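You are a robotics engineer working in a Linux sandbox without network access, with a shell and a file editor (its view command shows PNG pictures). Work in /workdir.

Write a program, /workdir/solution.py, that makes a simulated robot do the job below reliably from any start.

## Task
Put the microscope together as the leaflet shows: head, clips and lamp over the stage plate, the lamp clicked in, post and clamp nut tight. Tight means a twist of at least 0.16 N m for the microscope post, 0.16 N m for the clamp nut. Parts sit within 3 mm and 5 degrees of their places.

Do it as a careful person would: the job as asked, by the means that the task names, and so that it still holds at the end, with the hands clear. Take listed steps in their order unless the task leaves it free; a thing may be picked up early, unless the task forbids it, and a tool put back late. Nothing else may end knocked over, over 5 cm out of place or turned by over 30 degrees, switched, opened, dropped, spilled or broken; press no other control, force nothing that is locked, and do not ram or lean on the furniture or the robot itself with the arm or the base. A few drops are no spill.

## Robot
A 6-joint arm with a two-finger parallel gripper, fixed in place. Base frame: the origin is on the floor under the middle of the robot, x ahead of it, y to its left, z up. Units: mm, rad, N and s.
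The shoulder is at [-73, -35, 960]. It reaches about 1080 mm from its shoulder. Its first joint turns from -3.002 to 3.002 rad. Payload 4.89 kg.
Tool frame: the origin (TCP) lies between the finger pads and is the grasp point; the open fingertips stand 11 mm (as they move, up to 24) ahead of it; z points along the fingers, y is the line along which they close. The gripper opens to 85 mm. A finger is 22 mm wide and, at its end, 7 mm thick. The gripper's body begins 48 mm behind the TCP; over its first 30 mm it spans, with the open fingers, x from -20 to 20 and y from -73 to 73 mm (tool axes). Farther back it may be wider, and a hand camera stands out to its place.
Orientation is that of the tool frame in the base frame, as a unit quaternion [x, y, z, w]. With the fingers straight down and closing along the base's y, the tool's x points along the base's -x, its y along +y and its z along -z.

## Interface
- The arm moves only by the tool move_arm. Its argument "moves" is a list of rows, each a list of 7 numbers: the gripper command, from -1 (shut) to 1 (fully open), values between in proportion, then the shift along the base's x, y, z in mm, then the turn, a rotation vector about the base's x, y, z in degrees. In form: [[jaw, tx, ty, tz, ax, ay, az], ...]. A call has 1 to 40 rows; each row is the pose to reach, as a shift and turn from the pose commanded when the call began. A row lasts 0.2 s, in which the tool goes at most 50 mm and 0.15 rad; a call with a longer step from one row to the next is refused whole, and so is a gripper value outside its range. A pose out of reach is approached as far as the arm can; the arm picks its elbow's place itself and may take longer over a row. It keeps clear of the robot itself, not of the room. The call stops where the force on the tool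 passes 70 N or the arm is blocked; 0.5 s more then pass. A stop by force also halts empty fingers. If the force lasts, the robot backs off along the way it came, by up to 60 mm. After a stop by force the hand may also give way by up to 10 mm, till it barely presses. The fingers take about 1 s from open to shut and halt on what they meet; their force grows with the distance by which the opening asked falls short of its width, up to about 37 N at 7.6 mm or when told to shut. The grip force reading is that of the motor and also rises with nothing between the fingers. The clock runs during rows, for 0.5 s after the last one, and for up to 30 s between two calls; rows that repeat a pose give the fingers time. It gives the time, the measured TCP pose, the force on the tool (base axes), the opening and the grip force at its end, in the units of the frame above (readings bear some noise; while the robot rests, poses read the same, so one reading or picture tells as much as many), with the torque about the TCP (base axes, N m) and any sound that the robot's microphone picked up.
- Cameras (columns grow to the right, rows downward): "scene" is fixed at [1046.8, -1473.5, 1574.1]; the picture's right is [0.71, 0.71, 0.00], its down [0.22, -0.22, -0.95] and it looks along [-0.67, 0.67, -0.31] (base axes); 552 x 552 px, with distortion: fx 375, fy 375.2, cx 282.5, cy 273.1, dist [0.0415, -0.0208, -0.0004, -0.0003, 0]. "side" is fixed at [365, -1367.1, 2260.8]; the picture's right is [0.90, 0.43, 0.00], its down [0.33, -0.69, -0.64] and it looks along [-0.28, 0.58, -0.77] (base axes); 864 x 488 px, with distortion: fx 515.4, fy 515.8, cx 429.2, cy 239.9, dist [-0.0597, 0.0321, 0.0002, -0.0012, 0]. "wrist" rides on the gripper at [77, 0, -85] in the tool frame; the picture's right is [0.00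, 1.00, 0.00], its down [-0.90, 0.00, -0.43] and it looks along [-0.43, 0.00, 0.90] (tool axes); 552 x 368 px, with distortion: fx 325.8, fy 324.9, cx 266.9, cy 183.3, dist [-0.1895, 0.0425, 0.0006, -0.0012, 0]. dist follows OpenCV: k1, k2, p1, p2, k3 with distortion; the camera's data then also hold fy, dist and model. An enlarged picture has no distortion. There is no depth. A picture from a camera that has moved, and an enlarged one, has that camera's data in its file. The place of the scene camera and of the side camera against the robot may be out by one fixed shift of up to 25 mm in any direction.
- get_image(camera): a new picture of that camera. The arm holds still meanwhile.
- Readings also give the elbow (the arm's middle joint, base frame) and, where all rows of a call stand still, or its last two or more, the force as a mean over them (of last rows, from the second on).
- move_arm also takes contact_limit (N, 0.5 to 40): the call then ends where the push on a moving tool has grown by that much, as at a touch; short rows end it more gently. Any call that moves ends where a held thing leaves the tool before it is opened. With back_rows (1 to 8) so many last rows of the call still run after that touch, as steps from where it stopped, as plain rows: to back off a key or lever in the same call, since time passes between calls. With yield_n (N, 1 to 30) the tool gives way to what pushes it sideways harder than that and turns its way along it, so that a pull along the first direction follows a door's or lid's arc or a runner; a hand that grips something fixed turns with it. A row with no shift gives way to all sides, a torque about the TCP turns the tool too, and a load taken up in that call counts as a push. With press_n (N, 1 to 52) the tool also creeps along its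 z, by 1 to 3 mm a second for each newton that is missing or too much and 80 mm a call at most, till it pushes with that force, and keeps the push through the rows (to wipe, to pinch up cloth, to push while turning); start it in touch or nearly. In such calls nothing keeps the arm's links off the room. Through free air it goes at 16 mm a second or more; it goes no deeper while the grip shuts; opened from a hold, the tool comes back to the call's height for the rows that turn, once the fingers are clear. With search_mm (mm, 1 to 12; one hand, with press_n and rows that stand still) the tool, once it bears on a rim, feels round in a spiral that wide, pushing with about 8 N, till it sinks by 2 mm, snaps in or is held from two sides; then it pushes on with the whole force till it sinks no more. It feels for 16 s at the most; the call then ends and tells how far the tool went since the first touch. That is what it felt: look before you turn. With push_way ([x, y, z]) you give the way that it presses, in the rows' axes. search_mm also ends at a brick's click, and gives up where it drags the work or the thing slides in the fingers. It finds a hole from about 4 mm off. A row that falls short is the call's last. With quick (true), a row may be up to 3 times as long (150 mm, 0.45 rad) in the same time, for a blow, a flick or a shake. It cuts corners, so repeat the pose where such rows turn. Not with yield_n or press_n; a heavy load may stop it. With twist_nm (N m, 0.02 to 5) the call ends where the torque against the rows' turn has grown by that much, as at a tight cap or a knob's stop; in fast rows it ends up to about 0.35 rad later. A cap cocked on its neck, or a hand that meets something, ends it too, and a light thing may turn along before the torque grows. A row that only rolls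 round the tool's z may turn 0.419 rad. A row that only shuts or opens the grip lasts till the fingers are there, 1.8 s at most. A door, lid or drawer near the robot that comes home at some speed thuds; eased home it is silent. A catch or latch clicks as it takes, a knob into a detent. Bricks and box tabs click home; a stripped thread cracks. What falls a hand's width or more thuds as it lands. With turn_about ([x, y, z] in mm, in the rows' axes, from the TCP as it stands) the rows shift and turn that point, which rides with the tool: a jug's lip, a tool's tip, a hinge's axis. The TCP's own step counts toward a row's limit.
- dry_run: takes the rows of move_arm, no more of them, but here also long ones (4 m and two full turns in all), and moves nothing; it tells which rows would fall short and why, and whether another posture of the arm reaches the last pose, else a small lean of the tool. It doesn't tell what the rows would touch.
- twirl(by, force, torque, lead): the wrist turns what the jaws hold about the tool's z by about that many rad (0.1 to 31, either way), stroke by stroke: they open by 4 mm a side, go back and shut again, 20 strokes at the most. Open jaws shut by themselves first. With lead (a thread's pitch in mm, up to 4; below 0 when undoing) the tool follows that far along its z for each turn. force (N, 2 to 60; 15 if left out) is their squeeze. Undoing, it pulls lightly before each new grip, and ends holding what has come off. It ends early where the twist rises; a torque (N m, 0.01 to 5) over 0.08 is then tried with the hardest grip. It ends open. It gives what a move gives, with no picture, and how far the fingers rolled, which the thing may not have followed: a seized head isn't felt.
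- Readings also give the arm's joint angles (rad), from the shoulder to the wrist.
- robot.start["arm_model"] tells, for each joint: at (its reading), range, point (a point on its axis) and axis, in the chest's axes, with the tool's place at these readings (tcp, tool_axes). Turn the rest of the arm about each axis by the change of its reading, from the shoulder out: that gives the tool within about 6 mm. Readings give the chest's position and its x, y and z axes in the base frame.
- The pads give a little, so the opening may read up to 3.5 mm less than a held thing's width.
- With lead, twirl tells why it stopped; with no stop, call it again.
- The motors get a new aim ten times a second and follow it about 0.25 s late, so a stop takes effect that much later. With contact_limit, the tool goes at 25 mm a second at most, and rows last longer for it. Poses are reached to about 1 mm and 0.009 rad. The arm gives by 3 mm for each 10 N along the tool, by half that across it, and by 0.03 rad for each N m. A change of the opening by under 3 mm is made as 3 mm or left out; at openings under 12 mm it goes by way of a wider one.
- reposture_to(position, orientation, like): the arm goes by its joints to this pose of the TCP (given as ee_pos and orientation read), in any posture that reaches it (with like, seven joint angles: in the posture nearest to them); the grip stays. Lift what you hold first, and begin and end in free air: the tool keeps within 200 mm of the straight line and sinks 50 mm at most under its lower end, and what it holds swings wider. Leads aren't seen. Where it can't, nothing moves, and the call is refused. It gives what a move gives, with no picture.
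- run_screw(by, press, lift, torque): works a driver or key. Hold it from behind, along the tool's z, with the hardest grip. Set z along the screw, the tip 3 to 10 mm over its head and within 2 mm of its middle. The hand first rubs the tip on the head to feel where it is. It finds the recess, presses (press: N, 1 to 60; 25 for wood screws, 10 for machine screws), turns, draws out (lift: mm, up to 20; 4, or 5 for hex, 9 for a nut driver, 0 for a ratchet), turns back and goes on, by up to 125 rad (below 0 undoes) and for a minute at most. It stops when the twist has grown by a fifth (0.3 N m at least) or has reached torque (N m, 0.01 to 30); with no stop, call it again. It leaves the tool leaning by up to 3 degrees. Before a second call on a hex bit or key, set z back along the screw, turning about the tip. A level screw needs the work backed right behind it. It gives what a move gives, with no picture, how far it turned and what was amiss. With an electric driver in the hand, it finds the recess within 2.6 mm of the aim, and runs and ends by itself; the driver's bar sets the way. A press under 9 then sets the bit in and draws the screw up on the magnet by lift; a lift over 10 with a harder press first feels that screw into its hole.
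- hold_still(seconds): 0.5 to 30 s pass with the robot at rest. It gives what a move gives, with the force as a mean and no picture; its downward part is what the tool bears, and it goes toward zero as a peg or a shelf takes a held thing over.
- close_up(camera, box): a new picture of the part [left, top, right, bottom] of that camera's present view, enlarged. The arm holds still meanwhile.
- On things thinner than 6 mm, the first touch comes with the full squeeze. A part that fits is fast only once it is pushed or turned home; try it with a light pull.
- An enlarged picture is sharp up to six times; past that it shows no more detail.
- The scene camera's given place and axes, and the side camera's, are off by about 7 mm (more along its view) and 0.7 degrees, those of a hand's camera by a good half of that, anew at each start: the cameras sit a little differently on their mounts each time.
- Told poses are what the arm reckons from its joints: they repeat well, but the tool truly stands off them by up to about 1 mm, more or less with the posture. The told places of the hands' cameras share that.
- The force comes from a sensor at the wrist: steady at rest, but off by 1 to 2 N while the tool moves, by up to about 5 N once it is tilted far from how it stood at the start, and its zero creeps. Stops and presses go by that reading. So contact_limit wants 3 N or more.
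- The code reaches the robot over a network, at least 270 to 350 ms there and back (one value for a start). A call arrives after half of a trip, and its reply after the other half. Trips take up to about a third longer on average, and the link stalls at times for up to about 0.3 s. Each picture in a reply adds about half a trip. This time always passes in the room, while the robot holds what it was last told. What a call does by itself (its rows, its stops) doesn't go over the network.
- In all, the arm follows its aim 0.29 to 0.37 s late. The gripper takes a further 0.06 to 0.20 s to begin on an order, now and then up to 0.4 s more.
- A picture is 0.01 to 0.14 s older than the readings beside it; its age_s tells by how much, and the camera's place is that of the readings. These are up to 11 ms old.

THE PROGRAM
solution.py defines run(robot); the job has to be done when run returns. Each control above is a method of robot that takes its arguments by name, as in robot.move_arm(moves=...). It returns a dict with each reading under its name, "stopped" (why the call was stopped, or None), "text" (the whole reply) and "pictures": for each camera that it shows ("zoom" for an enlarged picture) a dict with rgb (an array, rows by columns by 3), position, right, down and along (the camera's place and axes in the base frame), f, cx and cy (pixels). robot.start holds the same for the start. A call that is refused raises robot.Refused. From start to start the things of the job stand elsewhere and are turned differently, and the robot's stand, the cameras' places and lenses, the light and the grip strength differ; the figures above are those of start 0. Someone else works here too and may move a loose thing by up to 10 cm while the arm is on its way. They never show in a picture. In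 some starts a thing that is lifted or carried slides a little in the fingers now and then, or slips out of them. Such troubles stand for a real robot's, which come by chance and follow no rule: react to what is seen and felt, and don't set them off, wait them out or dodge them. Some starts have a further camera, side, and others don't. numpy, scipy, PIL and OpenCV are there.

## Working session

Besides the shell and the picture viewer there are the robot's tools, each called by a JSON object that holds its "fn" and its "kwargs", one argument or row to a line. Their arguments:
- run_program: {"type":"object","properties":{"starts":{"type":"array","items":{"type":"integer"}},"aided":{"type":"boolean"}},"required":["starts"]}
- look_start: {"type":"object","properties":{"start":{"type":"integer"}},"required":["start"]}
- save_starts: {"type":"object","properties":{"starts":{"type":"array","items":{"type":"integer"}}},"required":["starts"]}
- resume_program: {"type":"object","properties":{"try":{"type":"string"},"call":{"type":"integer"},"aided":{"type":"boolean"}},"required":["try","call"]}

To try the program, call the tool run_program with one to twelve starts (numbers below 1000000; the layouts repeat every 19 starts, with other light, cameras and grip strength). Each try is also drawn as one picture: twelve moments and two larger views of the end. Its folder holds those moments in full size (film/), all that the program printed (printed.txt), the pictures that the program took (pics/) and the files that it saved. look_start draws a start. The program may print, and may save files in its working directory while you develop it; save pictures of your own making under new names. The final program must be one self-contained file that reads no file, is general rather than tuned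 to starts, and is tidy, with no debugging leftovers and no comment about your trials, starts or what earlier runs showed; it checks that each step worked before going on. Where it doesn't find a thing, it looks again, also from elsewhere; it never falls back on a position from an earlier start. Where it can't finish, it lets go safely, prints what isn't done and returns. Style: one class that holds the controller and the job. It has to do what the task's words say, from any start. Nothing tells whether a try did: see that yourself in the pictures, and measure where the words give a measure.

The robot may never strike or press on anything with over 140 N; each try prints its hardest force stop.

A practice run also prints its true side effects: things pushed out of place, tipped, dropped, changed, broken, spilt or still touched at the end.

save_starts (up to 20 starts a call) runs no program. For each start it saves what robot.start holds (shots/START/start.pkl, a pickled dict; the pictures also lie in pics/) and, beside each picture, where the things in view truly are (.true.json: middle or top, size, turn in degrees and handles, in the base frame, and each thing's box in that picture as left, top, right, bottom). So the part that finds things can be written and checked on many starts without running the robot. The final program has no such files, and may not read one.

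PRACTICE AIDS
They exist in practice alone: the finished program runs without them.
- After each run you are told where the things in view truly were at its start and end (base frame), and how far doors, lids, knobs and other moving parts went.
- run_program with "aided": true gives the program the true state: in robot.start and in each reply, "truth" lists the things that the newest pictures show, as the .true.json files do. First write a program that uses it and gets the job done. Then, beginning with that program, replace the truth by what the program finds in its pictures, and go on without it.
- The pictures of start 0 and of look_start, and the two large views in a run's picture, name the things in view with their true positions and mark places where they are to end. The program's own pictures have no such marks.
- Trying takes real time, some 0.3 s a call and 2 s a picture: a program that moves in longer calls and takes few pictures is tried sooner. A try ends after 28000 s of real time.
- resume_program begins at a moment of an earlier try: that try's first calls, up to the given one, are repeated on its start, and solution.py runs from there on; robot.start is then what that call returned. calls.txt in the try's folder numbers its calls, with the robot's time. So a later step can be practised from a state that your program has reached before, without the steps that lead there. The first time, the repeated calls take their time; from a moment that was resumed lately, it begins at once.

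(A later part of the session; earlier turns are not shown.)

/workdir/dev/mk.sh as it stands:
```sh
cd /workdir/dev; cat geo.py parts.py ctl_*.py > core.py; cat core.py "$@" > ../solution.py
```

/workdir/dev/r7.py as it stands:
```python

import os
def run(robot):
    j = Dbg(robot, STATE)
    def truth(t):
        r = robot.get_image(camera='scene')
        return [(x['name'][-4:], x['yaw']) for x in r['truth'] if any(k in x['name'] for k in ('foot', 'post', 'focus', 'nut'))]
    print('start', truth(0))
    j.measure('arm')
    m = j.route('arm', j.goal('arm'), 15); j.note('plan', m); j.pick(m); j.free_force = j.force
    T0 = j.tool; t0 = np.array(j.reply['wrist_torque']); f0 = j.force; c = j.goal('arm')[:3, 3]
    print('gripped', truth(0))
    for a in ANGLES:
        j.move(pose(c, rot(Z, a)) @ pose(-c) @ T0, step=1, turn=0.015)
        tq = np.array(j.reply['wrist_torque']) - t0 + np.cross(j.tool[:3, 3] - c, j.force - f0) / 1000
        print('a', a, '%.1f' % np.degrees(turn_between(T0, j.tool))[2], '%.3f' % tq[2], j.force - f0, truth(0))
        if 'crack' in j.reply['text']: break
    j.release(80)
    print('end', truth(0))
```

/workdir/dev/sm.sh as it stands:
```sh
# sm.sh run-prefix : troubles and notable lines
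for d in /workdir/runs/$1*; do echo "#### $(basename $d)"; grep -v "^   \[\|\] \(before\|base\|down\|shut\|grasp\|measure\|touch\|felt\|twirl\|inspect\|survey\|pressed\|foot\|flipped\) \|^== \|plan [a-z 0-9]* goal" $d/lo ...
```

{"fn": "run_program", "kwargs": {
  "starts": [67,68,69,70,71,91,74,75,76,77,80,85]
}}

```text
start 67: the program ran to its end; ended at 1238 s after 455 calls; force stops 0; side effects: none; picture: runs/035_start67/film.png
truly, at the start (base frame, mm): round stage plate middle [230.0, 788.0, 754.0], turned -45.0 degrees; stage clip middle [147.0, 738.0, 758.0], turned -45.0 degrees; stage clip middle [180.0, 706.0, 758.0], turned -45.0 degrees; stop ring middle [131.0, 803.0, 750.0], turned -45.0 degrees; focus arm middle [85.0, 877.0, 764.0], turned -45.0 degrees; microscope head middle [540.0, 462.0, 797.0], turned -45.0 degrees; eyepiece middle [378.0, 499.0, 766.0], turned -45.0 degrees; eyepiece middle [397.0, 457.0, 766.0], turned -39.0 degrees; microscope post middle [180.0, 852.0, 811.0], turned -45.0 degrees; clamp nut middle [91.0, 762.0, 753.0], turned -45.0 degrees
truly, at the end (base frame, mm): round stage plate middle [301.0, 643.0, 762.0], turned -71.0 degrees; stage clip middle [300.0, 672.0, 763.0], turned -45.0 degrees; stage clip middle [329.0, 642.0, 763.0], turned -45.0 degrees; stop ring middle [359.0, 701.0, 842.0], turned -72.0 degrees; focus arm middle [326.0, 668.0, 868.0], turned -46.0 degrees; microscope head middle [300.0, 643.0, 889.0], turned -45.0 degrees; eyepiece middle [270.0, 653.0, 937.0], turned -71.0 degrees; eyepiece middle [309.0, 613.0, 937.0], turned -36.0 degrees; spot lamp middle [354.0, 644.0, 788.0], turned -46.0 degrees; microscope post middle [359.0, 701.0, 833.0], turned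 -46.0 degrees; clamp nut middle [359.0, 701.0, 897.0], turned -161.0 degrees; microscope foot middle [318.0, 660.0, 759.0], turned -45.0 degrees; microscope leaflet middle [518.0, 869.0, 873.0], turned -37.0 degrees; blue parts tray middle [138.0, 817.0, 748.0], turned -45.0 degrees; blue parts tray middle [479.0, 475.0, 748.0], turned -45.0 degrees
plate: the fingers did not close on it as they should
The microscope is assembled.

start 68: the program ran to its end; ended at 1507 s after 540 calls; force stops 0; side effects: none; picture: runs/035_start68/film.png
truly, at the start (base frame, mm): round stage plate middle [159.0, 788.0, 754.0], turned -45.0 degrees; stage clip middle [69.0, 769.0, 752.0], turned -39.0 degrees; stage clip middle [109.0, 706.0, 758.0], turned -45.0 degrees; stop ring middle [78.0, 808.0, 750.0], turned -128.0 degrees; focus arm middle [14.0, 877.0, 764.0], turned -45.0 degrees; microscope head middle [473.0, 476.0, 797.0], turned -48.0 degrees; eyepiece middle [314.0, 521.0, 766.0], turned -48.0 degrees; eyepiece middle [381.0, 418.0, 766.0], turned -66.0 degrees; spot lamp middle [363.0, 525.0, 752.0], turned -147.0 degrees; microscope post middle [110.0, 852.0, 811.0], turned -45.0 degrees; clamp nut middle [39.0, 773.0, 753.0], turned -69.0 degrees; blue parts tray middle [67.0, 817.0, 748.0], turned -45.0 degrees; microscope foot middle [251.0, 661.0, 759.0], turned -45.0 degrees
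truly, at the end (base frame, mm): round stage plate middle [233.0, 644.0, 762.0], turned -46.0 degrees; stage clip middle [262.0, 643.0, 763.0], turned -46.0 degrees; stage clip middle [232.0, 673.0, 763.0], turned -46.0 degrees; stop ring middle [292.0, 702.0, 842.0], turned -162.0 degrees; focus arm middle [259.0, 669.0, 868.0], turned -45.0 degrees; microscope head middle [233.0, 644.0, 889.0], turned -45.0 degrees; eyepiece middle [203.0, 654.0, 937.0], turned -56.0 degrees; eyepiece middle [242.0, 614.0, 937.0], turned -53.0 degrees; spot lamp middle [287.0, 645.0, 788.0], turned -47.0 degrees; microscope post middle [292.0, 702.0, 833.0], turned -63.0 degrees; clamp nut middle [292.0, 702.0, 897.0], turned -151.0 degrees; microscope foot middle [251.0, 661.0, 759.0], turned -45.0 degrees; microscope leaflet middle [434.0, 885.0, 873.0], turned -50.0 degrees; blue parts tray middle [67.0, 817.0, 748.0], turned -45.0 degrees; blue parts tray middle [411.0, 495.0, 748.0], turned -48.0 degrees
clip 2: it has been moved
The microscope is assembled.

start 69: the program ran to its end; ended at 1287 s after 455 calls; force stops 0; side effects: none; picture: runs/035_start69/film.png
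truly, at the start (base frame, mm): round stage plate middle [159.0, 718.0, 754.0], turned -45.0 degrees; stage clip middle [76.0, 668.0, 758.0], turned -45.0 degrees; stage clip middle [109.0, 635.0, 758.0], turned -45.0 degrees; stop ring middle [60.0, 732.0, 750.0], turned -45.0 degrees; focus arm middle [14.0, 806.0, 764.0], turned -45.0 degrees; microscope head middle [434.0, 334.0, 797.0], turned -95.0 degrees; eyepiece middle [307.0, 384.0, 766.0], turned -31.0 degrees; eyepiece middle [381.0, 433.0, 766.0], turned -146.0 degrees; spot lamp middle [515.0, 416.0, 752.0], turned 54.0 degrees; microscope post middle [110.0, 781.0, 811.0], turned -45.0 degrees; clamp nut middle [20.0, 692.0, 753.0], turned -45.0 degrees; microscope foot middle [251.0, 590.0, 759.0], turned -45.0 degrees; blue parts tray middle [67.0, 746.0, 748.0], turned -45.0 degrees; microscope leaflet middle [475.0, 764.0, 873.0], turned -44.0 degrees; blue parts tray middle [408.0, 387.0, 748.0], turned -31.0 degrees
truly, at the end (base frame, mm): round stage plate middle [232.0, 573.0, 762.0], turned -85.0 degrees; stage clip middle [231.0, 602.0, 763.0], turned -45.0 degrees; stage clip middle [261.0, 572.0, 763.0], turned -46.0 degrees; stop ring middle [291.0, 631.0, 842.0], turned -76.0 degrees; focus arm middle [257.0, 598.0, 868.0], turned -45.0 degrees; microscope head middle [232.0, 573.0, 889.0], turned -45.0 degrees; eyepiece middle [202.0, 582.0, 937.0], turned -18.0 degrees; eyepiece middle [241.0, 543.0, 937.0], turned -147.0 degrees; spot lamp middle [286.0, 574.0, 788.0], turned -46.0 degrees; microscope post middle [291.0, 631.0, 833.0], turned -45.0 degrees; clamp nut middle [291.0, 631.0, 897.0], turned -159.0 degrees; microscope foot middle [250.0, 590.0, 759.0], turned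 -45.0 degrees; microscope leaflet middle [475.0, 764.0, 873.0], turned -44.0 degrees; blue parts tray middle [408.0, 387.0, 748.0], turned -31.0 degrees; blue parts tray middle [67.0, 746.0, 748.0], turned -45.0 degrees
plate: the fingers did not close on it as they should
The microscope is assembled.

start 70: the program ran to its end; ended at 1332 s after 444 calls; force stops 0; side effects: none; picture: runs/035_start70/film.png
truly, at the start (base frame, mm): round stage plate middle [207.0, 697.0, 754.0], turned -43.0 degrees; stage clip middle [126.0, 643.0, 758.0], turned -43.0 degrees; stage clip middle [160.0, 612.0, 758.0], turned -43.0 degrees; stop ring middle [107.0, 707.0, 750.0], turned -43.0 degrees; focus arm middle [58.0, 779.0, 764.0], turned -43.0 degrees; microscope head middle [465.0, 290.0, 797.0], turned 13.0 degrees; eyepiece middle [373.0, 422.0, 766.0], turned -58.0 degrees; eyepiece middle [433.0, 379.0, 766.0], turned 76.0 degrees; spot lamp middle [440.0, 445.0, 752.0], turned -149.0 degrees; microscope post middle [155.0, 758.0, 811.0], turned -43.0 degrees; clamp nut middle [69.0, 665.0, 753.0], turned -43.0 degrees; microscope foot middle [286.0, 555.0, 759.0], turned -45.0 degrees; blue parts tray middle [114.0, 721.0, 748.0], turned -43.0 degrees
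truly, at the end (base frame, mm): round stage plate middle [268.0, 537.0, 762.0], turned -80.0 degrees; stage clip middle [268.0, 566.0, 763.0], turned -45.0 degrees; stage clip middle [298.0, 536.0, 763.0], turned -45.0 degrees; stop ring middle [327.0, 595.0, 842.0], turned -73.0 degrees; focus arm middle [295.0, 562.0, 868.0], turned -44.0 degrees; microscope head middle [269.0, 537.0, 889.0], turned -44.0 degrees; eyepiece middle [239.0, 546.0, 937.0], turned -51.0 degrees; eyepiece middle [279.0, 507.0, 937.0], turned 89.0 degrees; spot lamp middle [322.0, 539.0, 788.0], turned -45.0 degrees; microscope post middle [327.0, 596.0, 833.0], turned -75.0 degrees; clamp nut middle [327.0, 596.0, 897.0], turned -169.0 degrees; microscope foot middle [286.0, 555.0, 759.0], turned -45.0 degrees; microscope leaflet middle [497.0, 717.0, 873.0], turned -47.0 degrees; blue parts tray middle [114.0, 721.0, 748.0], turned -43.0 degrees; blue parts tray middle [465.0, 379.0, 748.0], turned -58.0 degrees
nut: it has been moved
The microscope is assembled.

start 71: the program ran to its end; ended at 1099 s after 395 calls; force stops 0; side effects: none; picture: runs/035_start71/film.png
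truly, at the start (base frame, mm): round stage plate middle [230.0, 788.0, 754.0], turned -45.0 degrees; stage clip middle [147.0, 738.0, 758.0], turned -45.0 degrees; stage clip middle [180.0, 706.0, 758.0], turned -45.0 degrees; stop ring middle [131.0, 803.0, 750.0], turned -45.0 degrees; focus arm middle [85.0, 877.0, 764.0], turned -45.0 degrees; microscope head middle [513.0, 513.0, 797.0], turned -143.0 degrees; eyepiece middle [373.0, 490.0, 766.0], turned -47.0 degrees; eyepiece middle [430.0, 468.0, 766.0], turned 81.0 degrees; spot lamp middle [486.0, 374.0, 752.0], turned 155.0 degrees; microscope post middle [180.0, 852.0, 811.0], turned -45.0 degrees; clamp nut middle [91.0, 762.0, 753.0], turned -45.0 degrees; microscope foot middle [322.0, 661.0, 759.0], turned -45.0 degrees; blue parts tray middle [138.0, 817.0, 748.0], turned -45.0 degrees
truly, at the end (base frame, mm): round stage plate middle [304.0, 643.0, 762.0], turned -55.0 degrees; stage clip middle [303.0, 673.0, 763.0], turned -46.0 degrees; stage clip middle [333.0, 643.0, 763.0], turned -46.0 degrees; stop ring middle [363.0, 702.0, 842.0], turned -57.0 degrees; focus arm middle [330.0, 669.0, 868.0], turned -44.0 degrees; microscope head middle [305.0, 643.0, 889.0], turned -45.0 degrees; eyepiece middle [275.0, 652.0, 937.0], turned -44.0 degrees; eyepiece middle [315.0, 613.0, 937.0], turned 90.0 degrees; spot lamp middle [358.0, 645.0, 788.0], turned -45.0 degrees; microscope post middle [363.0, 702.0, 833.0], turned -67.0 degrees; clamp nut middle [363.0, 702.0, 897.0], turned -176.0 degrees; microscope foot middle [322.0, 661.0, 759.0], turned -45.0 degrees; microscope leaflet middle [497.0, 861.0, 873.0], turned -31.0 degrees; blue parts tray middle [138.0, 817.0, 748.0], turned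 -45.0 degrees; blue parts tray middle [471.0, 465.0, 748.0], turned -47.0 degrees
The microscope is assembled.

start 91: the program ran to its end; ended at 1268 s after 473 calls; force stops 0; side effects: none; picture: runs/035_start91/film.png
truly, at the start (base frame, mm): round stage plate middle [159.0, 718.0, 754.0], turned -45.0 degrees; stage clip middle [109.0, 635.0, 758.0], turned -45.0 degrees; stop ring middle [67.0, 747.0, 750.0], turned 75.0 degrees; focus arm middle [14.0, 806.0, 764.0], turned -45.0 degrees; microscope head middle [486.0, 395.0, 797.0], turned -50.0 degrees; eyepiece middle [328.0, 446.0, 766.0], turned -50.0 degrees; eyepiece middle [417.0, 333.0, 766.0], turned 82.0 degrees; spot lamp middle [355.0, 386.0, 752.0], turned -175.0 degrees; microscope post middle [110.0, 781.0, 811.0], turned -45.0 degrees; clamp nut middle [20.0, 692.0, 753.0], turned -45.0 degrees; microscope foot middle [251.0, 590.0, 759.0], turned -45.0 degrees; blue parts tray middle [425.0, 416.0, 748.0], turned -50.0 degrees; microscope leaflet middle [481.0, 774.0, 873.0], turned -34.0 degrees; blue parts tray middle [67.0, 746.0, 748.0], turned -45.0 degrees
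truly, at the end (base frame, mm): round stage plate middle [234.0, 573.0, 762.0], turned -53.0 degrees; stage clip middle [262.0, 572.0, 763.0], turned -45.0 degrees; stage clip middle [233.0, 602.0, 763.0], turned -45.0 degrees; stop ring middle [292.0, 631.0, 842.0], turned 33.0 degrees; focus arm middle [259.0, 598.0, 868.0], turned -45.0 degrees; microscope head middle [233.0, 573.0, 889.0], turned -45.0 degrees; eyepiece middle [243.0, 543.0, 937.0], turned -50.0 degrees; eyepiece middle [204.0, 583.0, 937.0], turned 109.0 degrees; spot lamp middle [287.0, 574.0, 788.0], turned -45.0 degrees; microscope post middle [292.0, 631.0, 833.0], turned -60.0 degrees; clamp nut middle [292.0, 631.0, 897.0], turned -172.0 degrees; microscope foot middle [251.0, 590.0, 759.0], turned -45.0 degrees; microscope leaflet middle [481.0, 774.0, 873.0], turned -34.0 degrees; blue parts tray middle [67.0, 746.0, 748.0], turned -45.0 degrees; blue parts tray middle [425.0, 416.0, 748.0], turned -50.0 degrees
The microscope is assembled.

start 74: the program ran to its end; ended at 1263 s after 458 calls; force stops 0; side effects: none; picture: runs/035_start74/film.png
truly, at the start (base frame, mm): round stage plate middle [200.0, 831.0, 754.0], turned -48.0 degrees; stage clip middle [115.0, 785.0, 758.0], turned -48.0 degrees; stage clip middle [146.0, 751.0, 758.0], turned -48.0 degrees; stop ring middle [102.0, 850.0, 750.0], turned -48.0 degrees; focus arm middle [60.0, 927.0, 764.0], turned -48.0 degrees; microscope head middle [501.0, 493.0, 797.0], turned -32.0 degrees; eyepiece middle [335.0, 492.0, 766.0], turned -32.0 degrees; eyepiece middle [416.0, 502.0, 766.0], turned -141.0 degrees; spot lamp middle [466.0, 431.0, 752.0], turned 79.0 degrees; microscope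 post middle [154.0, 897.0, 811.0], turned -48.0 degrees; clamp nut middle [60.0, 812.0, 753.0], turned -48.0 degrees
truly, at the end (base frame, mm): round stage plate middle [268.0, 679.0, 762.0], turned -86.0 degrees; stage clip middle [298.0, 678.0, 763.0], turned -45.0 degrees; stage clip middle [267.0, 708.0, 763.0], turned -46.0 degrees; stop ring middle [328.0, 738.0, 842.0], turned -27.0 degrees; focus arm middle [295.0, 704.0, 868.0], turned -44.0 degrees; microscope head middle [269.0, 678.0, 889.0], turned -45.0 degrees; eyepiece middle [239.0, 688.0, 937.0], turned -38.0 degrees; eyepiece middle [279.0, 649.0, 937.0], turned -136.0 degrees; spot lamp middle [323.0, 681.0, 788.0], turned -44.0 degrees; microscope post middle [327.0, 738.0, 833.0], turned -63.0 degrees; clamp nut middle [327.0, 738.0, 897.0], turned -166.0 degrees; microscope foot middle [286.0, 697.0, 759.0], turned -45.0 degrees; microscope leaflet middle [446.0, 925.0, 873.0], turned -46.0 degrees; blue parts tray middle [110.0, 864.0, 748.0], turned -48.0 degrees; blue parts tray middle [438.0, 493.0, 748.0], turned -32.0 degrees
ring: it has been moved
The microscope is assembled.

start 75: the program ran to its end; ended at 1275 s after 439 calls; force stops 0; side effects: none; picture: runs/035_start75/film.png
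truly, at the start (base frame, mm): round stage plate middle [187.0, 751.0, 754.0], turned -42.0 degrees; stage clip middle [107.0, 697.0, 758.0], turned -42.0 degrees; stage clip middle [141.0, 666.0, 758.0], turned -42.0 degrees; stop ring middle [89.0, 788.0, 750.0], turned -130.0 degrees; focus arm middle [38.0, 832.0, 764.0], turned -42.0 degrees; microscope head middle [450.0, 365.0, 797.0], turned 147.0 degrees; eyepiece middle [320.0, 457.0, 766.0], turned -50.0 degrees; eyepiece middle [336.0, 408.0, 766.0], turned -61.0 degrees; spot lamp middle [440.0, 471.0, 752.0], turned 109.0 degrees; microscope post middle [134.0, 813.0, 811.0], turned -42.0 degrees; clamp nut middle [75.0, 737.0, 753.0], turned 131.0 degrees; microscope foot middle [286.0, 626.0, 759.0], turned -45.0 degrees; blue parts tray middle [94.0, 775.0, 748.0], turned -42.0 degrees; blue parts tray middle [417.0, 428.0, 748.0], turned -50.0 degrees
truly, at the end (base frame, mm): round stage plate middle [270.0, 608.0, 762.0], turned -97.0 degrees; stage clip middle [269.0, 637.0, 763.0], turned -46.0 degrees; stage clip middle [298.0, 606.0, 763.0], turned -46.0 degrees; stop ring middle [329.0, 665.0, 842.0], turned -148.0 degrees; focus arm middle [295.0, 633.0, 868.0], turned -46.0 degrees; microscope head middle [269.0, 608.0, 889.0], turned -46.0 degrees; eyepiece middle [278.0, 578.0, 937.0], turned -52.0 degrees; eyepiece middle [240.0, 618.0, 937.0], turned -68.0 degrees; spot lamp middle [323.0, 608.0, 788.0], turned -47.0 degrees; microscope post middle [329.0, 665.0, 833.0], turned -45.0 degrees; clamp nut middle [329.0, 665.0, 897.0], turned -8.0 degrees; microscope foot middle [288.0, 625.0, 759.0], turned -46.0 degrees; microscope leaflet middle [493.0, 830.0, 873.0], turned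 -31.0 degrees; blue parts tray middle [94.0, 775.0, 748.0], turned -42.0 degrees; blue parts tray middle [417.0, 428.0, 748.0], turned -50.0 degrees
The microscope is assembled.

start 76: the program ran to its end; ended at 1177 s after 415 calls; force stops 0; side effects: none; picture: runs/035_start76/film.png
truly, at the start (base frame, mm): round stage plate middle [187.0, 823.0, 754.0], turned -47.0 degrees; stage clip middle [103.0, 776.0, 758.0], turned -47.0 degrees; stage clip middle [134.0, 742.0, 758.0], turned -47.0 degrees; stop ring middle [89.0, 841.0, 750.0], turned -47.0 degrees; focus arm middle [46.0, 917.0, 764.0], turned -47.0 degrees; microscope head middle [438.0, 439.0, 797.0], turned -87.0 degrees; eyepiece middle [350.0, 553.0, 766.0], turned -46.0 degrees; eyepiece middle [395.0, 506.0, 766.0], turned -46.0 degrees; spot lamp middle [421.0, 542.0, 752.0], turned -84.0 degrees; microscope post middle [140.0, 888.0, 811.0], turned -47.0 degrees; clamp nut middle [47.0, 802.0, 753.0], turned -47.0 degrees; microscope foot middle [286.0, 696.0, 759.0], turned -45.0 degrees; blue parts tray middle [96.0, 855.0, 748.0], turned -47.0 degrees
truly, at the end (base frame, mm): round stage plate middle [269.0, 679.0, 762.0], turned -48.0 degrees; stage clip middle [268.0, 708.0, 763.0], turned -45.0 degrees; stage clip middle [298.0, 678.0, 763.0], turned -45.0 degrees; stop ring middle [328.0, 737.0, 842.0], turned -83.0 degrees; focus arm middle [294.0, 704.0, 868.0], turned -45.0 degrees; microscope head middle [268.0, 678.0, 889.0], turned -45.0 degrees; eyepiece middle [238.0, 688.0, 937.0], turned -49.0 degrees; eyepiece middle [278.0, 648.0, 937.0], turned -86.0 degrees; spot lamp middle [323.0, 681.0, 788.0], turned -46.0 degrees; microscope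 post middle [327.0, 737.0, 833.0], turned -78.0 degrees; clamp nut middle [327.0, 737.0, 897.0], turned -162.0 degrees; microscope foot middle [286.0, 697.0, 759.0], turned -45.0 degrees; microscope leaflet middle [502.0, 890.0, 873.0], turned -49.0 degrees; blue parts tray middle [96.0, 855.0, 748.0], turned -47.0 degrees; blue parts tray middle [448.0, 530.0, 748.0], turned -46.0 degrees
The microscope is assembled.

start 77: the program ran to its end; ended at 99 s after 55 calls; force stops 0; side effects: none; picture: runs/035_start77/film.png
truly, at the start (base frame, mm): round stage plate middle [163.0, 791.0, 754.0], turned -49.0 degrees; stage clip middle [53.0, 727.0, 749.0], turned -11.0 degrees; stage clip middle [106.0, 713.0, 758.0], turned -49.0 degrees; stop ring middle [65.0, 813.0, 750.0], turned -49.0 degrees; focus arm middle [25.0, 890.0, 764.0], turned -49.0 degrees; microscope head middle [479.0, 458.0, 797.0], turned -53.0 degrees; eyepiece middle [324.0, 515.0, 766.0], turned -53.0 degrees; eyepiece middle [393.0, 401.0, 766.0], turned -138.0 degrees; spot lamp middle [446.0, 542.0, 752.0], turned -92.0 degrees; microscope post middle [118.0, 858.0, 811.0], turned -49.0 degrees; clamp nut middle [22.0, 776.0, 753.0], turned -49.0 degrees; microscope foot middle [251.0, 661.0, 759.0], turned -45.0 degrees; blue parts tray middle [419.0, 481.0, 748.0], turned -53.0 degrees; microscope leaflet middle [485.0, 807.0, 873.0], turned -45.0 degrees
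truly, at the end (base frame, mm): round stage plate middle [163.0, 791.0, 754.0], turned -49.0 degrees; stage clip middle [53.0, 727.0, 749.0], turned -11.0 degrees; stage clip middle [106.0, 713.0, 758.0], turned -49.0 degrees; stop ring middle [65.0, 813.0, 750.0], turned -49.0 degrees; focus arm middle [25.0, 890.0, 764.0], turned -49.0 degrees; microscope head middle [479.0, 458.0, 797.0], turned -53.0 degrees; eyepiece middle [324.0, 515.0, 766.0], turned -53.0 degrees; eyepiece middle [393.0, 401.0, 766.0], turned -138.0 degrees; spot lamp middle [446.0, 542.0, 752.0], turned -92.0 degrees; microscope post middle [118.0, 858.0, 811.0], turned -49.0 degrees; clamp nut middle [22.0, 776.0, 753.0], turned -49.0 degrees
Stopped: the microscope foot cannot be found.
Not done: plate, clip 1, clip 2, lamp, post, ring, arm, nut, head, eyepiece 1, eyepiece 2.

start 80: the program ran to its end; ended at 1128 s after 409 calls; force stops 0; side effects: none; picture: runs/035_start80/film.png
truly, at the start (base frame, mm): round stage plate middle [264.0, 801.0, 754.0], turned -34.0 degrees; stage clip middle [192.0, 737.0, 758.0], turned -34.0 degrees; stage clip middle [230.0, 711.0, 758.0], turned -34.0 degrees; stop ring middle [178.0, 793.0, 750.0], turned 131.0 degrees; focus arm middle [105.0, 861.0, 764.0], turned -34.0 degrees; microscope head middle [518.0, 338.0, 797.0], turned 20.0 degrees; eyepiece middle [380.0, 435.0, 766.0], turned -50.0 degrees; eyepiece middle [519.0, 454.0, 766.0], turned -49.0 degrees; spot lamp middle [449.0, 460.0, 752.0], turned -12.0 degrees; microscope post middle [203.0, 855.0, 811.0], turned -34.0 degrees; clamp nut middle [132.0, 750.0, 753.0], turned -34.0 degrees
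truly, at the end (base frame, mm): round stage plate middle [340.0, 608.0, 762.0], turned -74.0 degrees; stage clip middle [368.0, 607.0, 763.0], turned -45.0 degrees; stage clip middle [339.0, 637.0, 763.0], turned -45.0 degrees; stop ring middle [398.0, 667.0, 842.0], turned 107.0 degrees; focus arm middle [365.0, 634.0, 868.0], turned -45.0 degrees; microscope head middle [339.0, 608.0, 889.0], turned -45.0 degrees; eyepiece middle [349.0, 578.0, 937.0], turned -38.0 degrees; eyepiece middle [310.0, 618.0, 937.0], turned -40.0 degrees; spot lamp middle [393.0, 610.0, 788.0], turned -45.0 degrees; microscope post middle [398.0, 667.0, 833.0], turned -45.0 degrees; clamp nut middle [398.0, 667.0, 897.0], turned -167.0 degrees; microscope foot middle [357.0, 626.0, 759.0], turned -45.0 degrees; microscope leaflet middle [559.0, 796.0, 873.0], turned -49.0 degrees; blue parts tray middle [168.0, 812.0, 748.0], turned -34.0 degrees; blue parts tray middle [477.0, 406.0, 748.0], turned -50.0 degrees
The microscope is assembled.

start 85: the program ran to its end; ended at 1244 s after 443 calls; force stops 0; side effects: none; picture: runs/035_start85/film.png
truly, at the start (base frame, mm): round stage plate middle [230.0, 859.0, 754.0], turned -45.0 degrees; stage clip middle [147.0, 809.0, 758.0], turned -45.0 degrees; stage clip middle [180.0, 776.0, 758.0], turned -45.0 degrees; stop ring middle [142.0, 882.0, 750.0], turned -45.0 degrees; focus arm middle [85.0, 947.0, 764.0], turned -45.0 degrees; microscope head middle [556.0, 550.0, 797.0], turned -52.0 degrees; eyepiece middle [400.0, 605.0, 766.0], turned -52.0 degrees; eyepiece middle [483.0, 649.0, 766.0], turned 87.0 degrees; spot lamp middle [483.0, 523.0, 752.0], turned 89.0 degrees; microscope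 post middle [180.0, 923.0, 811.0], turned -45.0 degrees; clamp nut middle [91.0, 833.0, 753.0], turned -45.0 degrees; blue parts tray middle [496.0, 572.0, 748.0], turned -52.0 degrees
truly, at the end (base frame, mm): round stage plate middle [304.0, 715.0, 762.0], turned -68.0 degrees; stage clip middle [333.0, 713.0, 763.0], turned -44.0 degrees; stage clip middle [304.0, 743.0, 763.0], turned -45.0 degrees; stop ring middle [363.0, 773.0, 842.0], turned -64.0 degrees; focus arm middle [330.0, 740.0, 868.0], turned -45.0 degrees; microscope head middle [304.0, 714.0, 889.0], turned -45.0 degrees; eyepiece middle [314.0, 684.0, 937.0], turned -48.0 degrees; eyepiece middle [274.0, 724.0, 937.0], turned 91.0 degrees; spot lamp middle [358.0, 716.0, 788.0], turned -45.0 degrees; microscope post middle [363.0, 773.0, 833.0], turned -59.0 degrees; clamp nut middle [363.0, 773.0, 897.0], turned -177.0 degrees; microscope foot middle [322.0, 732.0, 759.0], turned -45.0 degrees; microscope leaflet middle [479.0, 957.0, 873.0], turned -49.0 degrees; blue parts tray middle [496.0, 572.0, 748.0], turned -52.0 degrees; blue parts tray middle [138.0, 887.0, 748.0], turned -45.0 degrees
eyepiece 2: it has been moved
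The microscope is assembled.
```

```bash
cd /workdir/dev; cat > tw.sh <<'EOF'
for d in /workdir/runs/$1*; do printf "%s\n" $(basename $d); grep "twist\|twirl\|measure arm.*GOAL" $d/log.txt | grep -v "^   " | awk '/twist None/ {printf "%.2f ", $4; next} /twirl/ {printf "<%s %s> ", $3, $4; next} {gsub(/\]/,"",$NF); printf "{arm %s} ", $NF} END {print ""}'; done
EOF
sh tw.sh 035; sed -i 's/touch\\|felt/touch\\|twist\\|turned\\|felt/' sm.sh; sh sm.sh 035; cat /workdir/runs/035_start77/log.txt | head -20
```

```text
035_start67
<post 1.84> <post 0.63> 0.15 0.18 0.20 0.19 0.17 0.15 0.13 0.15 0.22 0.22 0.24 0.27 0.19 0.20 0.17 0.16 0.11 0.13 0.18 0.25 0.23 0.20 0.20 0.19 0.15 0.13 {arm -0.3} <nut 4.02> <nut 1.11> <nut 0.42> 0.13 0.16 0.19 0.23 {arm -5.1} {arm -0.5} {arm -0.5} {arm -0.2} 
035_start68
<post 1.90> <post 1.49> 0.15 0.13 0.13 0.18 0.22 0.23 0.22 0.18 0.11 0.10 0.13 0.19 0.25 0.21 0.23 0.19 0.17 0.13 0.07 0.14 0.21 0.21 0.20 0.19 0.16 0.16 {arm -0.1} <nut 4.99> <nut 2.18> <nut 1.88> 0.13 0.14 0.15 0.17 0.20 0.25 {arm -4.5} {arm -0.7} {arm -0.6} {arm } 
035_start69
<post 2.22> <post 1.61> 0.13 0.14 0.19 0.18 0.12 0.09 0.17 0.19 0.20 0.22 0.22 0.23 0.17 0.19 0.15 0.11 0.11 0.19 0.24 0.23 0.22 0.16 0.15 0.14 0.15 0.19 {arm -0.8} <nut 4.34> <nut 0.83> <nut 0.83> 0.14 0.16 0.19 0.24 {arm -4.6} {arm -0.3} {arm -0.3} {arm -0.6} 
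035_start70
<post 2.74> <post 2.23> 0.21 0.24 0.27 0.30 0.29 0.30 0.34 0.43 {arm } <nut 5.90> <nut 3.60> <nut 3.39> 0.24 {arm 2.5} {arm 0.4} {arm 0.5} {arm 0.5} 
035_start71
<post 2.73> <post 1.35> 0.16 0.20 0.23 0.25 0.27 0.28 0.31 0.30 0.33 0.42 {arm 0.3} <nut 5.95> <nut 3.25> <nut 2.16> 0.13 0.18 0.22 0.22 0.25 {arm 1.3} {arm 0.5} {arm 0.6} {arm 0.6} 
035_start74
<post 2.57> <post 1.67> 0.17 0.20 0.23 0.21 0.18 0.25 0.28 0.28 0.31 0.30 0.38 {arm -0.2} <nut 3.63> <nut 1.93> <nut 1.73> 0.13 0.19 0.20 0.23 {arm 1.1} {arm 0.5} {arm 0.5} {arm 0.5} 
035_start75
<post 2.72> <post 1.53> 0.15 0.13 0.10 0.11 0.16 0.18 0.18 0.20 0.20 0.24 0.23 0.18 0.11 0.13 0.11 0.14 0.15 0.20 0.20 0.19 0.12 0.14 0.12 0.12 0.13 0.21 {arm -0.2} <nut 5.70> <nut 3.90> <nut 3.50> 0.13 0.13 0.15 0.19 0.24 {arm -4.3} {arm -0.6} {arm -0.7} {arm -0.5} 
035_start76
<post 2.26> <post 1.77> 0.18 0.20 0.22 0.25 0.21 0.25 0.27 0.29 0.28 0.31 0.37 0.46 {arm -0.4} <nut 3.40> <nut 1.30> <nut 0.90> 0.14 0.14 0.21 0.21 0.24 {arm -1.6} {arm -0.6} {arm -0.5} {arm -0.7} 
035_start77

035_start80
<post 1.56> <post 0.86> 0.20 0.16 0.13 0.07 0.08 0.12 0.17 0.21 0.17 0.16 0.17 0.14 0.12 0.10 0.15 0.19 0.21 0.14 0.15 0.10 0.11 0.09 0.12 0.18 0.23 0.21 {arm -0.1} <nut 4.23> <nut 2.24> <nut 1.13> 0.13 0.16 0.16 0.14 0.08 0.21 0.22 0.24 {arm } {arm -0.2} {arm -0.2} {arm -0.1} 
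035_start85
<post 2.91> <post 1.72> 0.16 0.18 0.21 0.22 0.25 0.22 0.22 0.18 0.16 0.15 0.23 0.27 0.26 0.30 0.30 0.25 0.21 0.22 0.18 0.16 0.17 0.20 0.27 0.26 0.24 0.22 {arm -0.1} <nut 4.37> <nut 1.37> <nut 0.58> 0.10 0.12 0.16 0.18 0.23 {arm -0.3} {arm -0.3} {arm -0.5} 
035_start91
<post 2.97> <post 1.47> 0.16 0.17 0.21 0.17 0.17 0.13 0.12 0.11 0.10 0.14 0.20 0.24 0.16 0.17 0.13 0.09 0.09 0.13 0.16 0.23 0.26 0.18 0.14 0.16 0.11 0.07 {arm 0.2} <nut 4.14> <nut 1.94> <nut 1.55> 0.14 0.16 0.22 0.15 0.13 0.11 0.07 0.20 0.21 0.25 {arm -3.2} {arm -0.4} {arm -0.5} {arm -0.1} 
#### 035_start67
plate: the fingers did not close on it as they should
[133] plan lamp holder cost 7.2 lean (32 60) w 18 held 5.0 play 3.5 6
The microscope is assembled.
plate[32] clip1[79] clip2[103] lamp[127] post[193] ring[247] arm[271] nut[295] arm[334] head[352] arm[388] eyepiece1[392] eyepiece2[420] 
#### 035_start68
[88] plan nut floor cost 2.0 lean (7 8) w 30 held 10.5 play 6 6
[109] plan clip 2 flip cost 5.2 lean (48 36) w 12 held 5.5 play 6 6
clip 2: it has been moved
[120] plan clip 2 flip cost 5.6 lean (48 36) w 12 held 8.5 play 6 6
[193] plan eyepiece 1 floor cost 1.0 lean (0 0) w 29 held 19.0 play 6 6
[214] plan lamp floor cost 1.5 lean (0 2) w 18 held 20.0 play 6 6
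The microscope is assembled.
plate[30] clip1[54] clip2[78] lamp[183] post[269] ring[323] arm[352] nut[376] arm[421] head[439] arm[475] eyepiece1[479] eyepiece2[505] 
#### 035_start69
plate: the fingers did not close on it as they should
[131] plan lamp holder cost 10.4 lean (32 60) w 18 held 2.5 play 3.5 6
The microscope is assembled.
   [59] w=0.0 F=[-1.1  0.2  0.5] stopped in row 2: the held thing left the tool; the commanded pose is now the measured one
plate[30] clip1[77] clip2[101] lamp[125] post[181] ring[235] arm[259] nut[288] arm[329] head[347] arm[383] eyepiece1[387] eyepiece2[415] clip1[449] 
#### 035_start70
[108] plan lamp floor cost 1.6 lean (0 2) w 18 held 16.0 play 6 6
nut: it has been moved
[285] search nut 0.63  at [128.9 608.2 753.1] tilt 0
The microscope is assembled.
plate[30] clip1[54] clip2[78] lamp[102] post[169] ring[205] arm[234] nut[258] arm[323] head[341] arm[377] eyepiece1[381] eyepiece2[409] 
#### 035_start71
The microscope is assembled.
plate[30] clip1[54] clip2[78] lamp[102] post[146] ring[184] arm[208] nut[232] arm[274] head[292] arm[328] eyepiece1[332] eyepiece2[360] 
#### 035_start74
[126] plan lamp holder cost 7.0 lean (53 37) w 18 held 6.0 play 3.5 6
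ring: it has been moved
The microscope is assembled.
plate[48] clip1[72] clip2[96] lamp[120] post[186] ring[225] arm[274] nut[298] arm[337] head[355] arm[391] eyepiece1[395] eyepiece2[423] 
#### 035_start75
[108] plan lamp floor cost 1.4 lean (2 0) w 18 held 16.0 play 6 6
The microscope is assembled.
plate[30] clip1[54] clip2[78] lamp[102] post[169] ring[223] arm[252] nut[276] arm[318] head[336] arm[372] eyepiece1[376] eyepiece2[404] 
#### 035_start76
[112] plan eyepiece 2 floor cost 1.1 lean (0 0) w 29 held 19.0 play 6 6
The microscope is assembled.
plate[30] clip1[54] clip2[78] lamp[102] post[166] ring[206] arm[230] nut[254] arm[296] head[314] arm[350] eyepiece1[354] eyepiece2[380] 
#### 035_start77
Stopped: the microscope foot cannot be found.
Not done: plate, clip 1, clip 2, lamp, post, ring, arm, nut, head, eyepiece 1, eyepiece 2.

#### 035_start80
The microscope is assembled.
plate[30] clip1[54] clip2[78] lamp[102] post[141] ring[195] arm[219] nut[243] arm[288] head[306] arm[342] eyepiece1[346] eyepiece2[374] 
#### 035_start85
[152] plan post floor cost 1.2 lean (8 8) w 20 held 32.0 play 6 6
eyepiece 2: it has been moved
[408] search eyepiece 2 0.83  at [464.8 574.7 765.9] tilt 0
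The microscope is assembled.
plate[30] clip1[59] clip2[83] lamp[107] post[146] ring[217] arm[241] nut[265] arm[305] head[309] arm[345] eyepiece1[349] eyepiece2[377] 
#### 035_start91
[84] plan clip 2 flip cost 5.0 lean (41 44) w 12 held 5.5 play 6 6
[144] plan lamp floor cost 1.7 lean (8 8) w 18 held 13.0 play 6 6
The microscope is assembled.
plate[30] clip1[54] clip2[78] lamp[138] post[200] ring[254] arm[283] nut[307] arm[352] head[370] arm[406] eyepiece1[410] eyepiece2[438] 
   [7] w=85.3 F=[ 0.1 -0.4  0. ] out of reach, approached as far as the arm can: row 10 (row 10: the arm would meet the robot's body; short by 28.0 mm and 0.07 rad)
   [8] w=85.3 F=[ 0.  -0.8  0.2] out of reach, approached as far as the arm can: row 1 (row 1: the arm would meet the robot's body; short by 37.0 mm and 0.087 rad)
   [21] w=85.3 F=[-0.1 -1.2  0.1] out of reach, approached as far as the arm can: row 3 (row 3: the arm would meet the robot's body; short by 30.0 mm and 0.07 rad)
   [22] w=85.3 F=[ 0.  -1.   0.1] out of reach, approached as far as the arm can: row 1 (row 1: the arm would meet the robot's body; short by 17.0 mm and 0.07 rad)
   [23] w=85.3 F=[-0.2 -0.9  0.2] out of reach, approached as far as the arm can: row 1 (row 1: the arm would meet the robot's body; short by 37.0 mm and 0.052 rad)
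   [24] w=85.3 F=[-0.3 -1.1  0.4] out of reach, approached as far as the arm can: row 1 (row 1: the arm would meet the robot's body; short by 40.0 mm and 0.07 rad)
   [25] w=85.3 F=[-0.3 -1.3  0.1] out of reach, approached as far as the arm can: row 1 (row 1: the arm would meet the robot's body; short by 39.0 mm and 0.07 rad)
   [44] w=85.3 F=[ 0.2 -1.1  0.1] out of reach, approached as far as the arm can: row 2 (row 2: the arm would meet the robot's body; short by 30.0 mm and 0.087 rad)
   [45] w=85.3 F=[-0.1 -1.   0.1] out of reach, approached as far as the arm can: row 1 (row 1: the arm would meet the robot's body; short by 36.0 mm and 0.087 rad)
   [46] w=85.3 F=[-0.3 -0.8 -0.1] out of reach, approached as far as the arm can: row 2 (row 2: the arm would meet the robot's body; short by 15.0 mm and 0.017 rad)
   [47] w=85.3 F=[-0.3 -0.7  0. ] out of reach, approached as far as the arm can: row 1 (row 1: the arm would meet the robot's body; short by 39.0 mm and 0.07 rad)
   [48] w=85.3 F=[-0.2 -1.  -0.1] out of reach, approached as far as the arm can: row 1 (row 1: the arm would meet the robot's body; short by 38.0 mm and 0.087 rad)
   [53] w=85.3 F=[-0.4 -0.6 -0.1] out of reach, approached as far as the arm can: row 5 (row 5: the arm would meet the robot's body; short by 10.0 mm and 0.017 rad)
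   [54] w=85.3 F=[-0.1 -0.8  0.2] out of reach, approached as far as the arm can: row 1 (row 1: the arm would meet the robot's body; short by 36.0 mm and 0.087 rad)
Stopped: the microscope foot cannot be found.
Not done: plate, clip 1, clip 2, lamp, post, ring, arm, nut, head, eyepiece 1, eyepiece 2.
```

```bash
cd /workdir/dev; cat > r7a.py <<'EOF'
STATE = '/workdir/runs/035_start80/s288.pkl'
ANGLES = [2, 4, 6, 4, 2, 0, -2, -4, -6, -9, -12, -15, -18, -21, -25, -30, -35]
EOF
sh mk.sh dbg.py r7.py r7a.py; grep "arm" /workdir/runs/035_start80/log.txt | cut -c1-100; ls /workdir/runs/035_start77/ | head -60 | tr '\n' ' '; cat vw.py
```

```text
[30] survey arm 0.55  at [104.7 861.2 763.3] tilt 0
== [219] t=562 arm
[225] measure arm 0.77 [ 0.2 -0.1 -0.2] [ 0.   0.1 -0.1] at [104.8 861.  763. ] tilt 0
[225] plan arm goal cost 1.9 lean (0 0) w 67 held 11.5 play 6 6
[228] before arm 0.79 [-0.1 -0.2  0.5] [-0.1  0.1 -0. ] at [104.7 860.9 763.6] tilt 0
[229] down arm 0.00 [-0.7  0.3  0.2] [ 0.2  0.  -0.1] F=[-0.2  0.4  0.2]
[231] shut arm 0.82 [ 0.6 -0.1 -0.2] [-0.5 -0.2 -0.2] w=66.8
[234] grasp arm 0.84 [ 0.1 -0.  -0. ] [-0.   0.1  0.1] w=66.8
[236] touch arm 0.01 [-0.5  0.3  0. ] [-0.1  0.2  0. ] F=[-0.2  0.7  0.7]
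[243] measure arm 0.74 GOAL [ 0.1  0.4 -0. ] [ 1.3  0.2 -0.1]
== [288] t=860 arm
[292] measure arm 0.73 GOAL [0.3 0.4 0.2] [ 0.1  0.2 -2. ]
[292] plan arm goal cost 1.8 lean (0 0) w 67 held 11.5 play 6 6
[295] before arm 0.82 [-0.3  0.1 -0.1] [-0.5  0.2  0.2] at [364.2 634.8 867.8] tilt 1
[296] down arm 0.00 [-0.2  0.1  0. ] [0.1 0.2 0.1] F=[-0.9  1.1 -0.2]
[298] shut arm 0.83 [ 0.2 -0.2  0.2] [-0.5 -0.1 -0.2] w=66.8
[299] turned arm 0.00 [0.  0.3 0.2] [-0.1  0.4 -0.1] F=[-0.3  0.4 -0.2]
[306] measure arm 0.73 GOAL [0.  0.5 0.2] [ 0.   0.2 -0.2]
[316] measure arm 0.74 GOAL [-0.2  0.3 -0.1] [-0.2  0.2 -0.2]
[326] base arm 0.70 [ 0.5 -0.1 -0. ] [ 0.  -0.  -0.2] at [364.8 633.6 867.4] tilt 0
== [342] t=978 arm
[346] measure arm 0.70 GOAL [ 0.4 -0.4 -1.1] [-1.5 -0.4 -0.1]
[408] inspect arm 0.73 GOAL [-0.1  0.3 -0.7] [ 0.   0.8 -0.2]
calls.txt film film.png log.txt pics printed.txt solution.py v002.pkl v004.pkl v006.pkl v010.pkl v012.pkl v014.pkl v016.pkl v018.pkl v020.pkl v027.pkl v029.pkl v031.pkl v033.pkl v035.pkl v037.pkl v039.pkl v041.pkl v043.pkl v050.pkl v052.pkl from t import *
import sys
j=job(); ims=[]
d=sys.argv[1]; ov=sys.argv[2]=='1'
for a in sys.argv[3:]:
  for f in sorted(glob.glob(f'/workdir/runs/{d}/v{a}*.pkl')):
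    D=pickle.load(open(f,'rb')); v=ld(j,f,True); th=dict(D['things'])
    if D['held']: th[D['held']]=j.tool@D['grasp']
    sh=[s for k,T in th.items() for s in placed(SHAPES[kind_of(k)],T)]
    ims.append(lab(draw(v,sh if ov else None,v['hand'],gap=2),v['name']))
sheet(ims,n=3 if len(ims)!=4 else 2,sc=1 if len(ims)<10 else 0.8)
```

{"fn": "resume_program", "kwargs": {
  "try": "035_start80",
  "call": 288,
  "aided": true
}}

```text
start 80: the program ran to its end; ended at 933 s after 50 calls; force stops 0; side effects: none; picture: runs/036_start80/film.png
truly, at the start (base frame, mm): round stage plate middle [264.0, 801.0, 754.0], turned -34.0 degrees; stage clip middle [192.0, 737.0, 758.0], turned -34.0 degrees; stage clip middle [230.0, 711.0, 758.0], turned -34.0 degrees; stop ring middle [178.0, 793.0, 750.0], turned 131.0 degrees; focus arm middle [105.0, 861.0, 764.0], turned -34.0 degrees; microscope head middle [518.0, 338.0, 797.0], turned 20.0 degrees; eyepiece middle [380.0, 435.0, 766.0], turned -50.0 degrees; eyepiece middle [519.0, 454.0, 766.0], turned -49.0 degrees; spot lamp middle [449.0, 460.0, 752.0], turned -12.0 degrees; microscope post middle [203.0, 855.0, 811.0], turned -34.0 degrees; clamp nut middle [132.0, 750.0, 753.0], turned -34.0 degrees
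truly, at the end (base frame, mm): round stage plate middle [340.0, 608.0, 762.0], turned -74.0 degrees; stage clip middle [368.0, 607.0, 763.0], turned -45.0 degrees; stage clip middle [339.0, 637.0, 763.0], turned -45.0 degrees; stop ring middle [398.0, 667.0, 842.0], turned 95.0 degrees; focus arm middle [352.0, 660.0, 868.0], turned -82.0 degrees; microscope head middle [518.0, 338.0, 797.0], turned 20.0 degrees; eyepiece middle [380.0, 435.0, 766.0], turned -50.0 degrees; eyepiece middle [519.0, 454.0, 766.0], turned -49.0 degrees; spot lamp middle [393.0, 610.0, 788.0], turned -45.0 degrees; microscope post middle [398.0, 667.0, 833.0], turned -54.0 degrees; clamp nut middle [398.0, 667.0, 897.0], turned 159.0 degrees; microscope foot middle [357.0, 626.0, 759.0], turned -45.0 degrees; microscope leaflet middle [559.0, 796.0, 873.0], turned -49.0 degrees; blue parts tray middle [168.0, 812.0, 748.0], turned -34.0 degrees; blue parts tray middle [477.0, 406.0, 748.0], turned -50.0 degrees
start [(' arm', -47.0), ('post', -47.0), (' nut', -168.0), ('foot', -45.0)]
gripped [(' arm', -47.0), ('post', -47.0), (' nut', -168.0), ('foot', -45.0)]
a 2 1.4 -0.240 [-2.8  0.   0.2] [(' arm', -45.0), ('post', -45.0), (' nut', -167.0), ('foot', -45.0)]
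a 4 4.1 -0.201 [0.1 0.2 0. ] [(' arm', -43.0), ('post', -43.0), (' nut', -164.0), ('foot', -45.0)]
a 6 6.2 -0.174 [-1.2  2.1 -0.7] [(' arm', -41.0), ('post', -41.0), (' nut', -162.0), ('foot', -45.0)]
a 4 4.8 0.227 [-1.   0.2 -0.5] [(' arm', -42.0), ('post', -42.0), (' nut', -164.0), ('foot', -45.0)]
a 2 1.7 0.231 [-0.5  0.3 -0.5] [(' arm', -45.0), ('post', -45.0), (' nut', -167.0), ('foot', -45.0)]
a 0 0.0 0.272 [-0.2  0.5 -0.1] [(' arm', -47.0), ('post', -47.0), (' nut', -168.0), ('foot', -45.0)]
a -2 -1.7 0.246 [-0.2  1.1 -0.3] [(' arm', -49.0), ('post', -48.0), (' nut', -170.0), ('foot', -45.0)]
a -4 -3.9 0.299 [-0.1  0.9 -0.2] [(' arm', -51.0), ('post', -50.0), (' nut', -172.0), ('foot', -45.0)]
a -6 -6.2 0.276 [-0.2  1.  -0.6] [(' arm', -53.0), ('post', -53.0), (' nut', -174.0), ('foot', -45.0)]
a -9 -8.8 0.404 [ 0.3  0.7 -0.8] [(' arm', -56.0), ('post', -54.0), (' nut', -176.0), ('foot', -45.0)]
a -12 -11.8 0.428 [-0.2  0.8 -0.4] [(' arm', -58.0), ('post', -54.0), (' nut', -179.0), ('foot', -45.0)]
a -15 -15.1 0.390 [ 0.8 -0.3 -0.7] [(' arm', -62.0), ('post', -54.0), (' nut', 178.0), ('foot', -45.0)]
a -18 -18.1 0.492 [ 2.6 -2.6 -0.9] [(' arm', -65.0), ('post', -54.0), (' nut', 175.0), ('foot', -45.0)]
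a -21 -20.9 0.521 [ 2.4 -1.9 -0.6] [(' arm', -67.0), ('post', -54.0), (' nut', 172.0), ('foot', -45.0)]
a -25 -24.8 0.571 [ 2.5 -2.  -0.6] [(' arm', -71.0), ('post', -54.0), (' nut', 169.0), ('foot', -45.0)]
a -30 -30.0 0.588 [ 2.4 -2.  -0.4] [(' arm', -76.0), ('post', -54.0), (' nut', 164.0), ('foot', -45.0)]
a -35 -35.0 0.680 [ 2.9 -2.9 -0.4] [(' arm', -81.0), ('post', -54.0), (' nut', 159.0), ('foot', -45.0)]
end [(' arm', -82.0), ('post', -54.0), (' nut', 159.0), ('foot', -45.0)]
```

```bash
cd /workdir/dev; cat t.py; python vw.py 035_start77 1 002 004 006 010 012 014 016 018 020
```

```text
from core import *
import pickle, glob, time
np.set_printoptions(suppress=True,precision=2,linewidth=200)
class R: start=pickle.load(open('/workdir/shots/0/start.pkl','rb'))
def job(): return MicroscopeJob(R)
def ld(j,f,err=False):
    d=pickle.load(open(f,'rb')); j.tool=pose(d['p'],d['R']); j.width=d['w']
    if err: j.camera_error=d['err']
    v=MicroscopeJob.make_view(j,d['pic']); v['rgb']=d['pic']['rgb']; v['ee']=j.tool; v['name']=f.split('/')[-1][:-4]; v['truth']=d.get('truth'); return v
def draw(view,shapes,others=[],sc=1,gap=1.5,im=None,col=(255,0,0)):
    im=cv2.resize(view['rgb'],None,fx=sc,fy=sc,interpolation=cv2.INTER_CUBIC) if im is None else im[::-1,::-1].copy()
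    if shapes:
        P,uv,n=seen_edges(view,shapes,others,gap)
        for u in uv: cv2.circle(im,tuple(np.round(((u+.5)*sc-.5)*16).astype(int)),9,col,-1,cv2.LINE_AA,4)
    return im[::-1,::-1]
def sheet(ims,out='/workdir/pics/m1.png',n=3,sc=1):
    H=max(i.shape[0] for i in ims);W=max(i.shape[1] for i in ims)
    M=np.zeros((H*((len(ims)+n-1)//n),W*n,3),np.uint8)
    for k,i in enumerate(ims): M[k//n*H:k//n*H+i.shape[0],k%n*W:k%n*W+i.shape[1]]=i
    cv2.imwrite(out,cv2.resize(M[...,::-1],None,fx=sc,fy=sc,interpolation=cv2.INTER_AREA))
def lab(im,t):
    im=im.copy(); cv2.putText(im,str(t),(4,18),0,0.6,(255,255,0),2); return im
def yaw(T): return np.degrees(np.arctan2(T[1,0],T[0,0]))
FOOT={0:(286,696),1:(251,661),11:(251,661),2:(357,555),3:(357,555),4:(357,626),7:(357,626),5:(322,661),10:(322,661),14:(322,661),6:(545,290),8:(322,590),9:(322,732),12:(251,590),15:(251,590),13:(286,555),16:(595,340)}
def true_foot(n): n%=19; return pose([*FOOT[n],762],rot(Z,-90 if n in (6,16) else -45))
import json
def truth(n):
    out=[]
    for f in glob.glob(f'/workdir/shots/{n%19}/pics/*.true.json'):
        for x in json.load(open(f))['things']:
            if not any(o['name']==x['name'] and o['centre']==x['centre'] for o in out): out.append(x)
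    return out
def cal(j,n,run='008'):
    j.camera_error=pose()
    vs=[ld(j,f) for f in sorted(glob.glob(f'/workdir/runs/{run}_start{n}/v*_F.pkl'))]
    T,s,cam,sh=fit(SHAPES['foot'],true_foot(n),vs,reaches=(12,8,5,3,2,1.2,.8,.5,.3,.3),slack=(20,20,20,.01,.01,5),camera=pose())
    j.camera_error=cam; j.foot=T
    return T
def views(j,n,tag,run='008'): return [ld(j,f) for f in sorted(glob.glob(f'/workdir/runs/{run}_start{n}/v*_{tag}.pkl'))]
def setup(j,n,run='008'):
    F=cal(j,n,run); j.things={'foot':F}; j.floor=F[2,3]-22
    P=apply(F,[[45,-40,0],[-45,-40,0],[-40,40,0],[0,25,0],[35,50,0]])
    j.white=np.median([sample(v['image'],project(v,P)[None])[0] for v in views(j,n,'F',run)],axis=(0,1))/[1,.97,.88]
    j.log=[]
    return F
```

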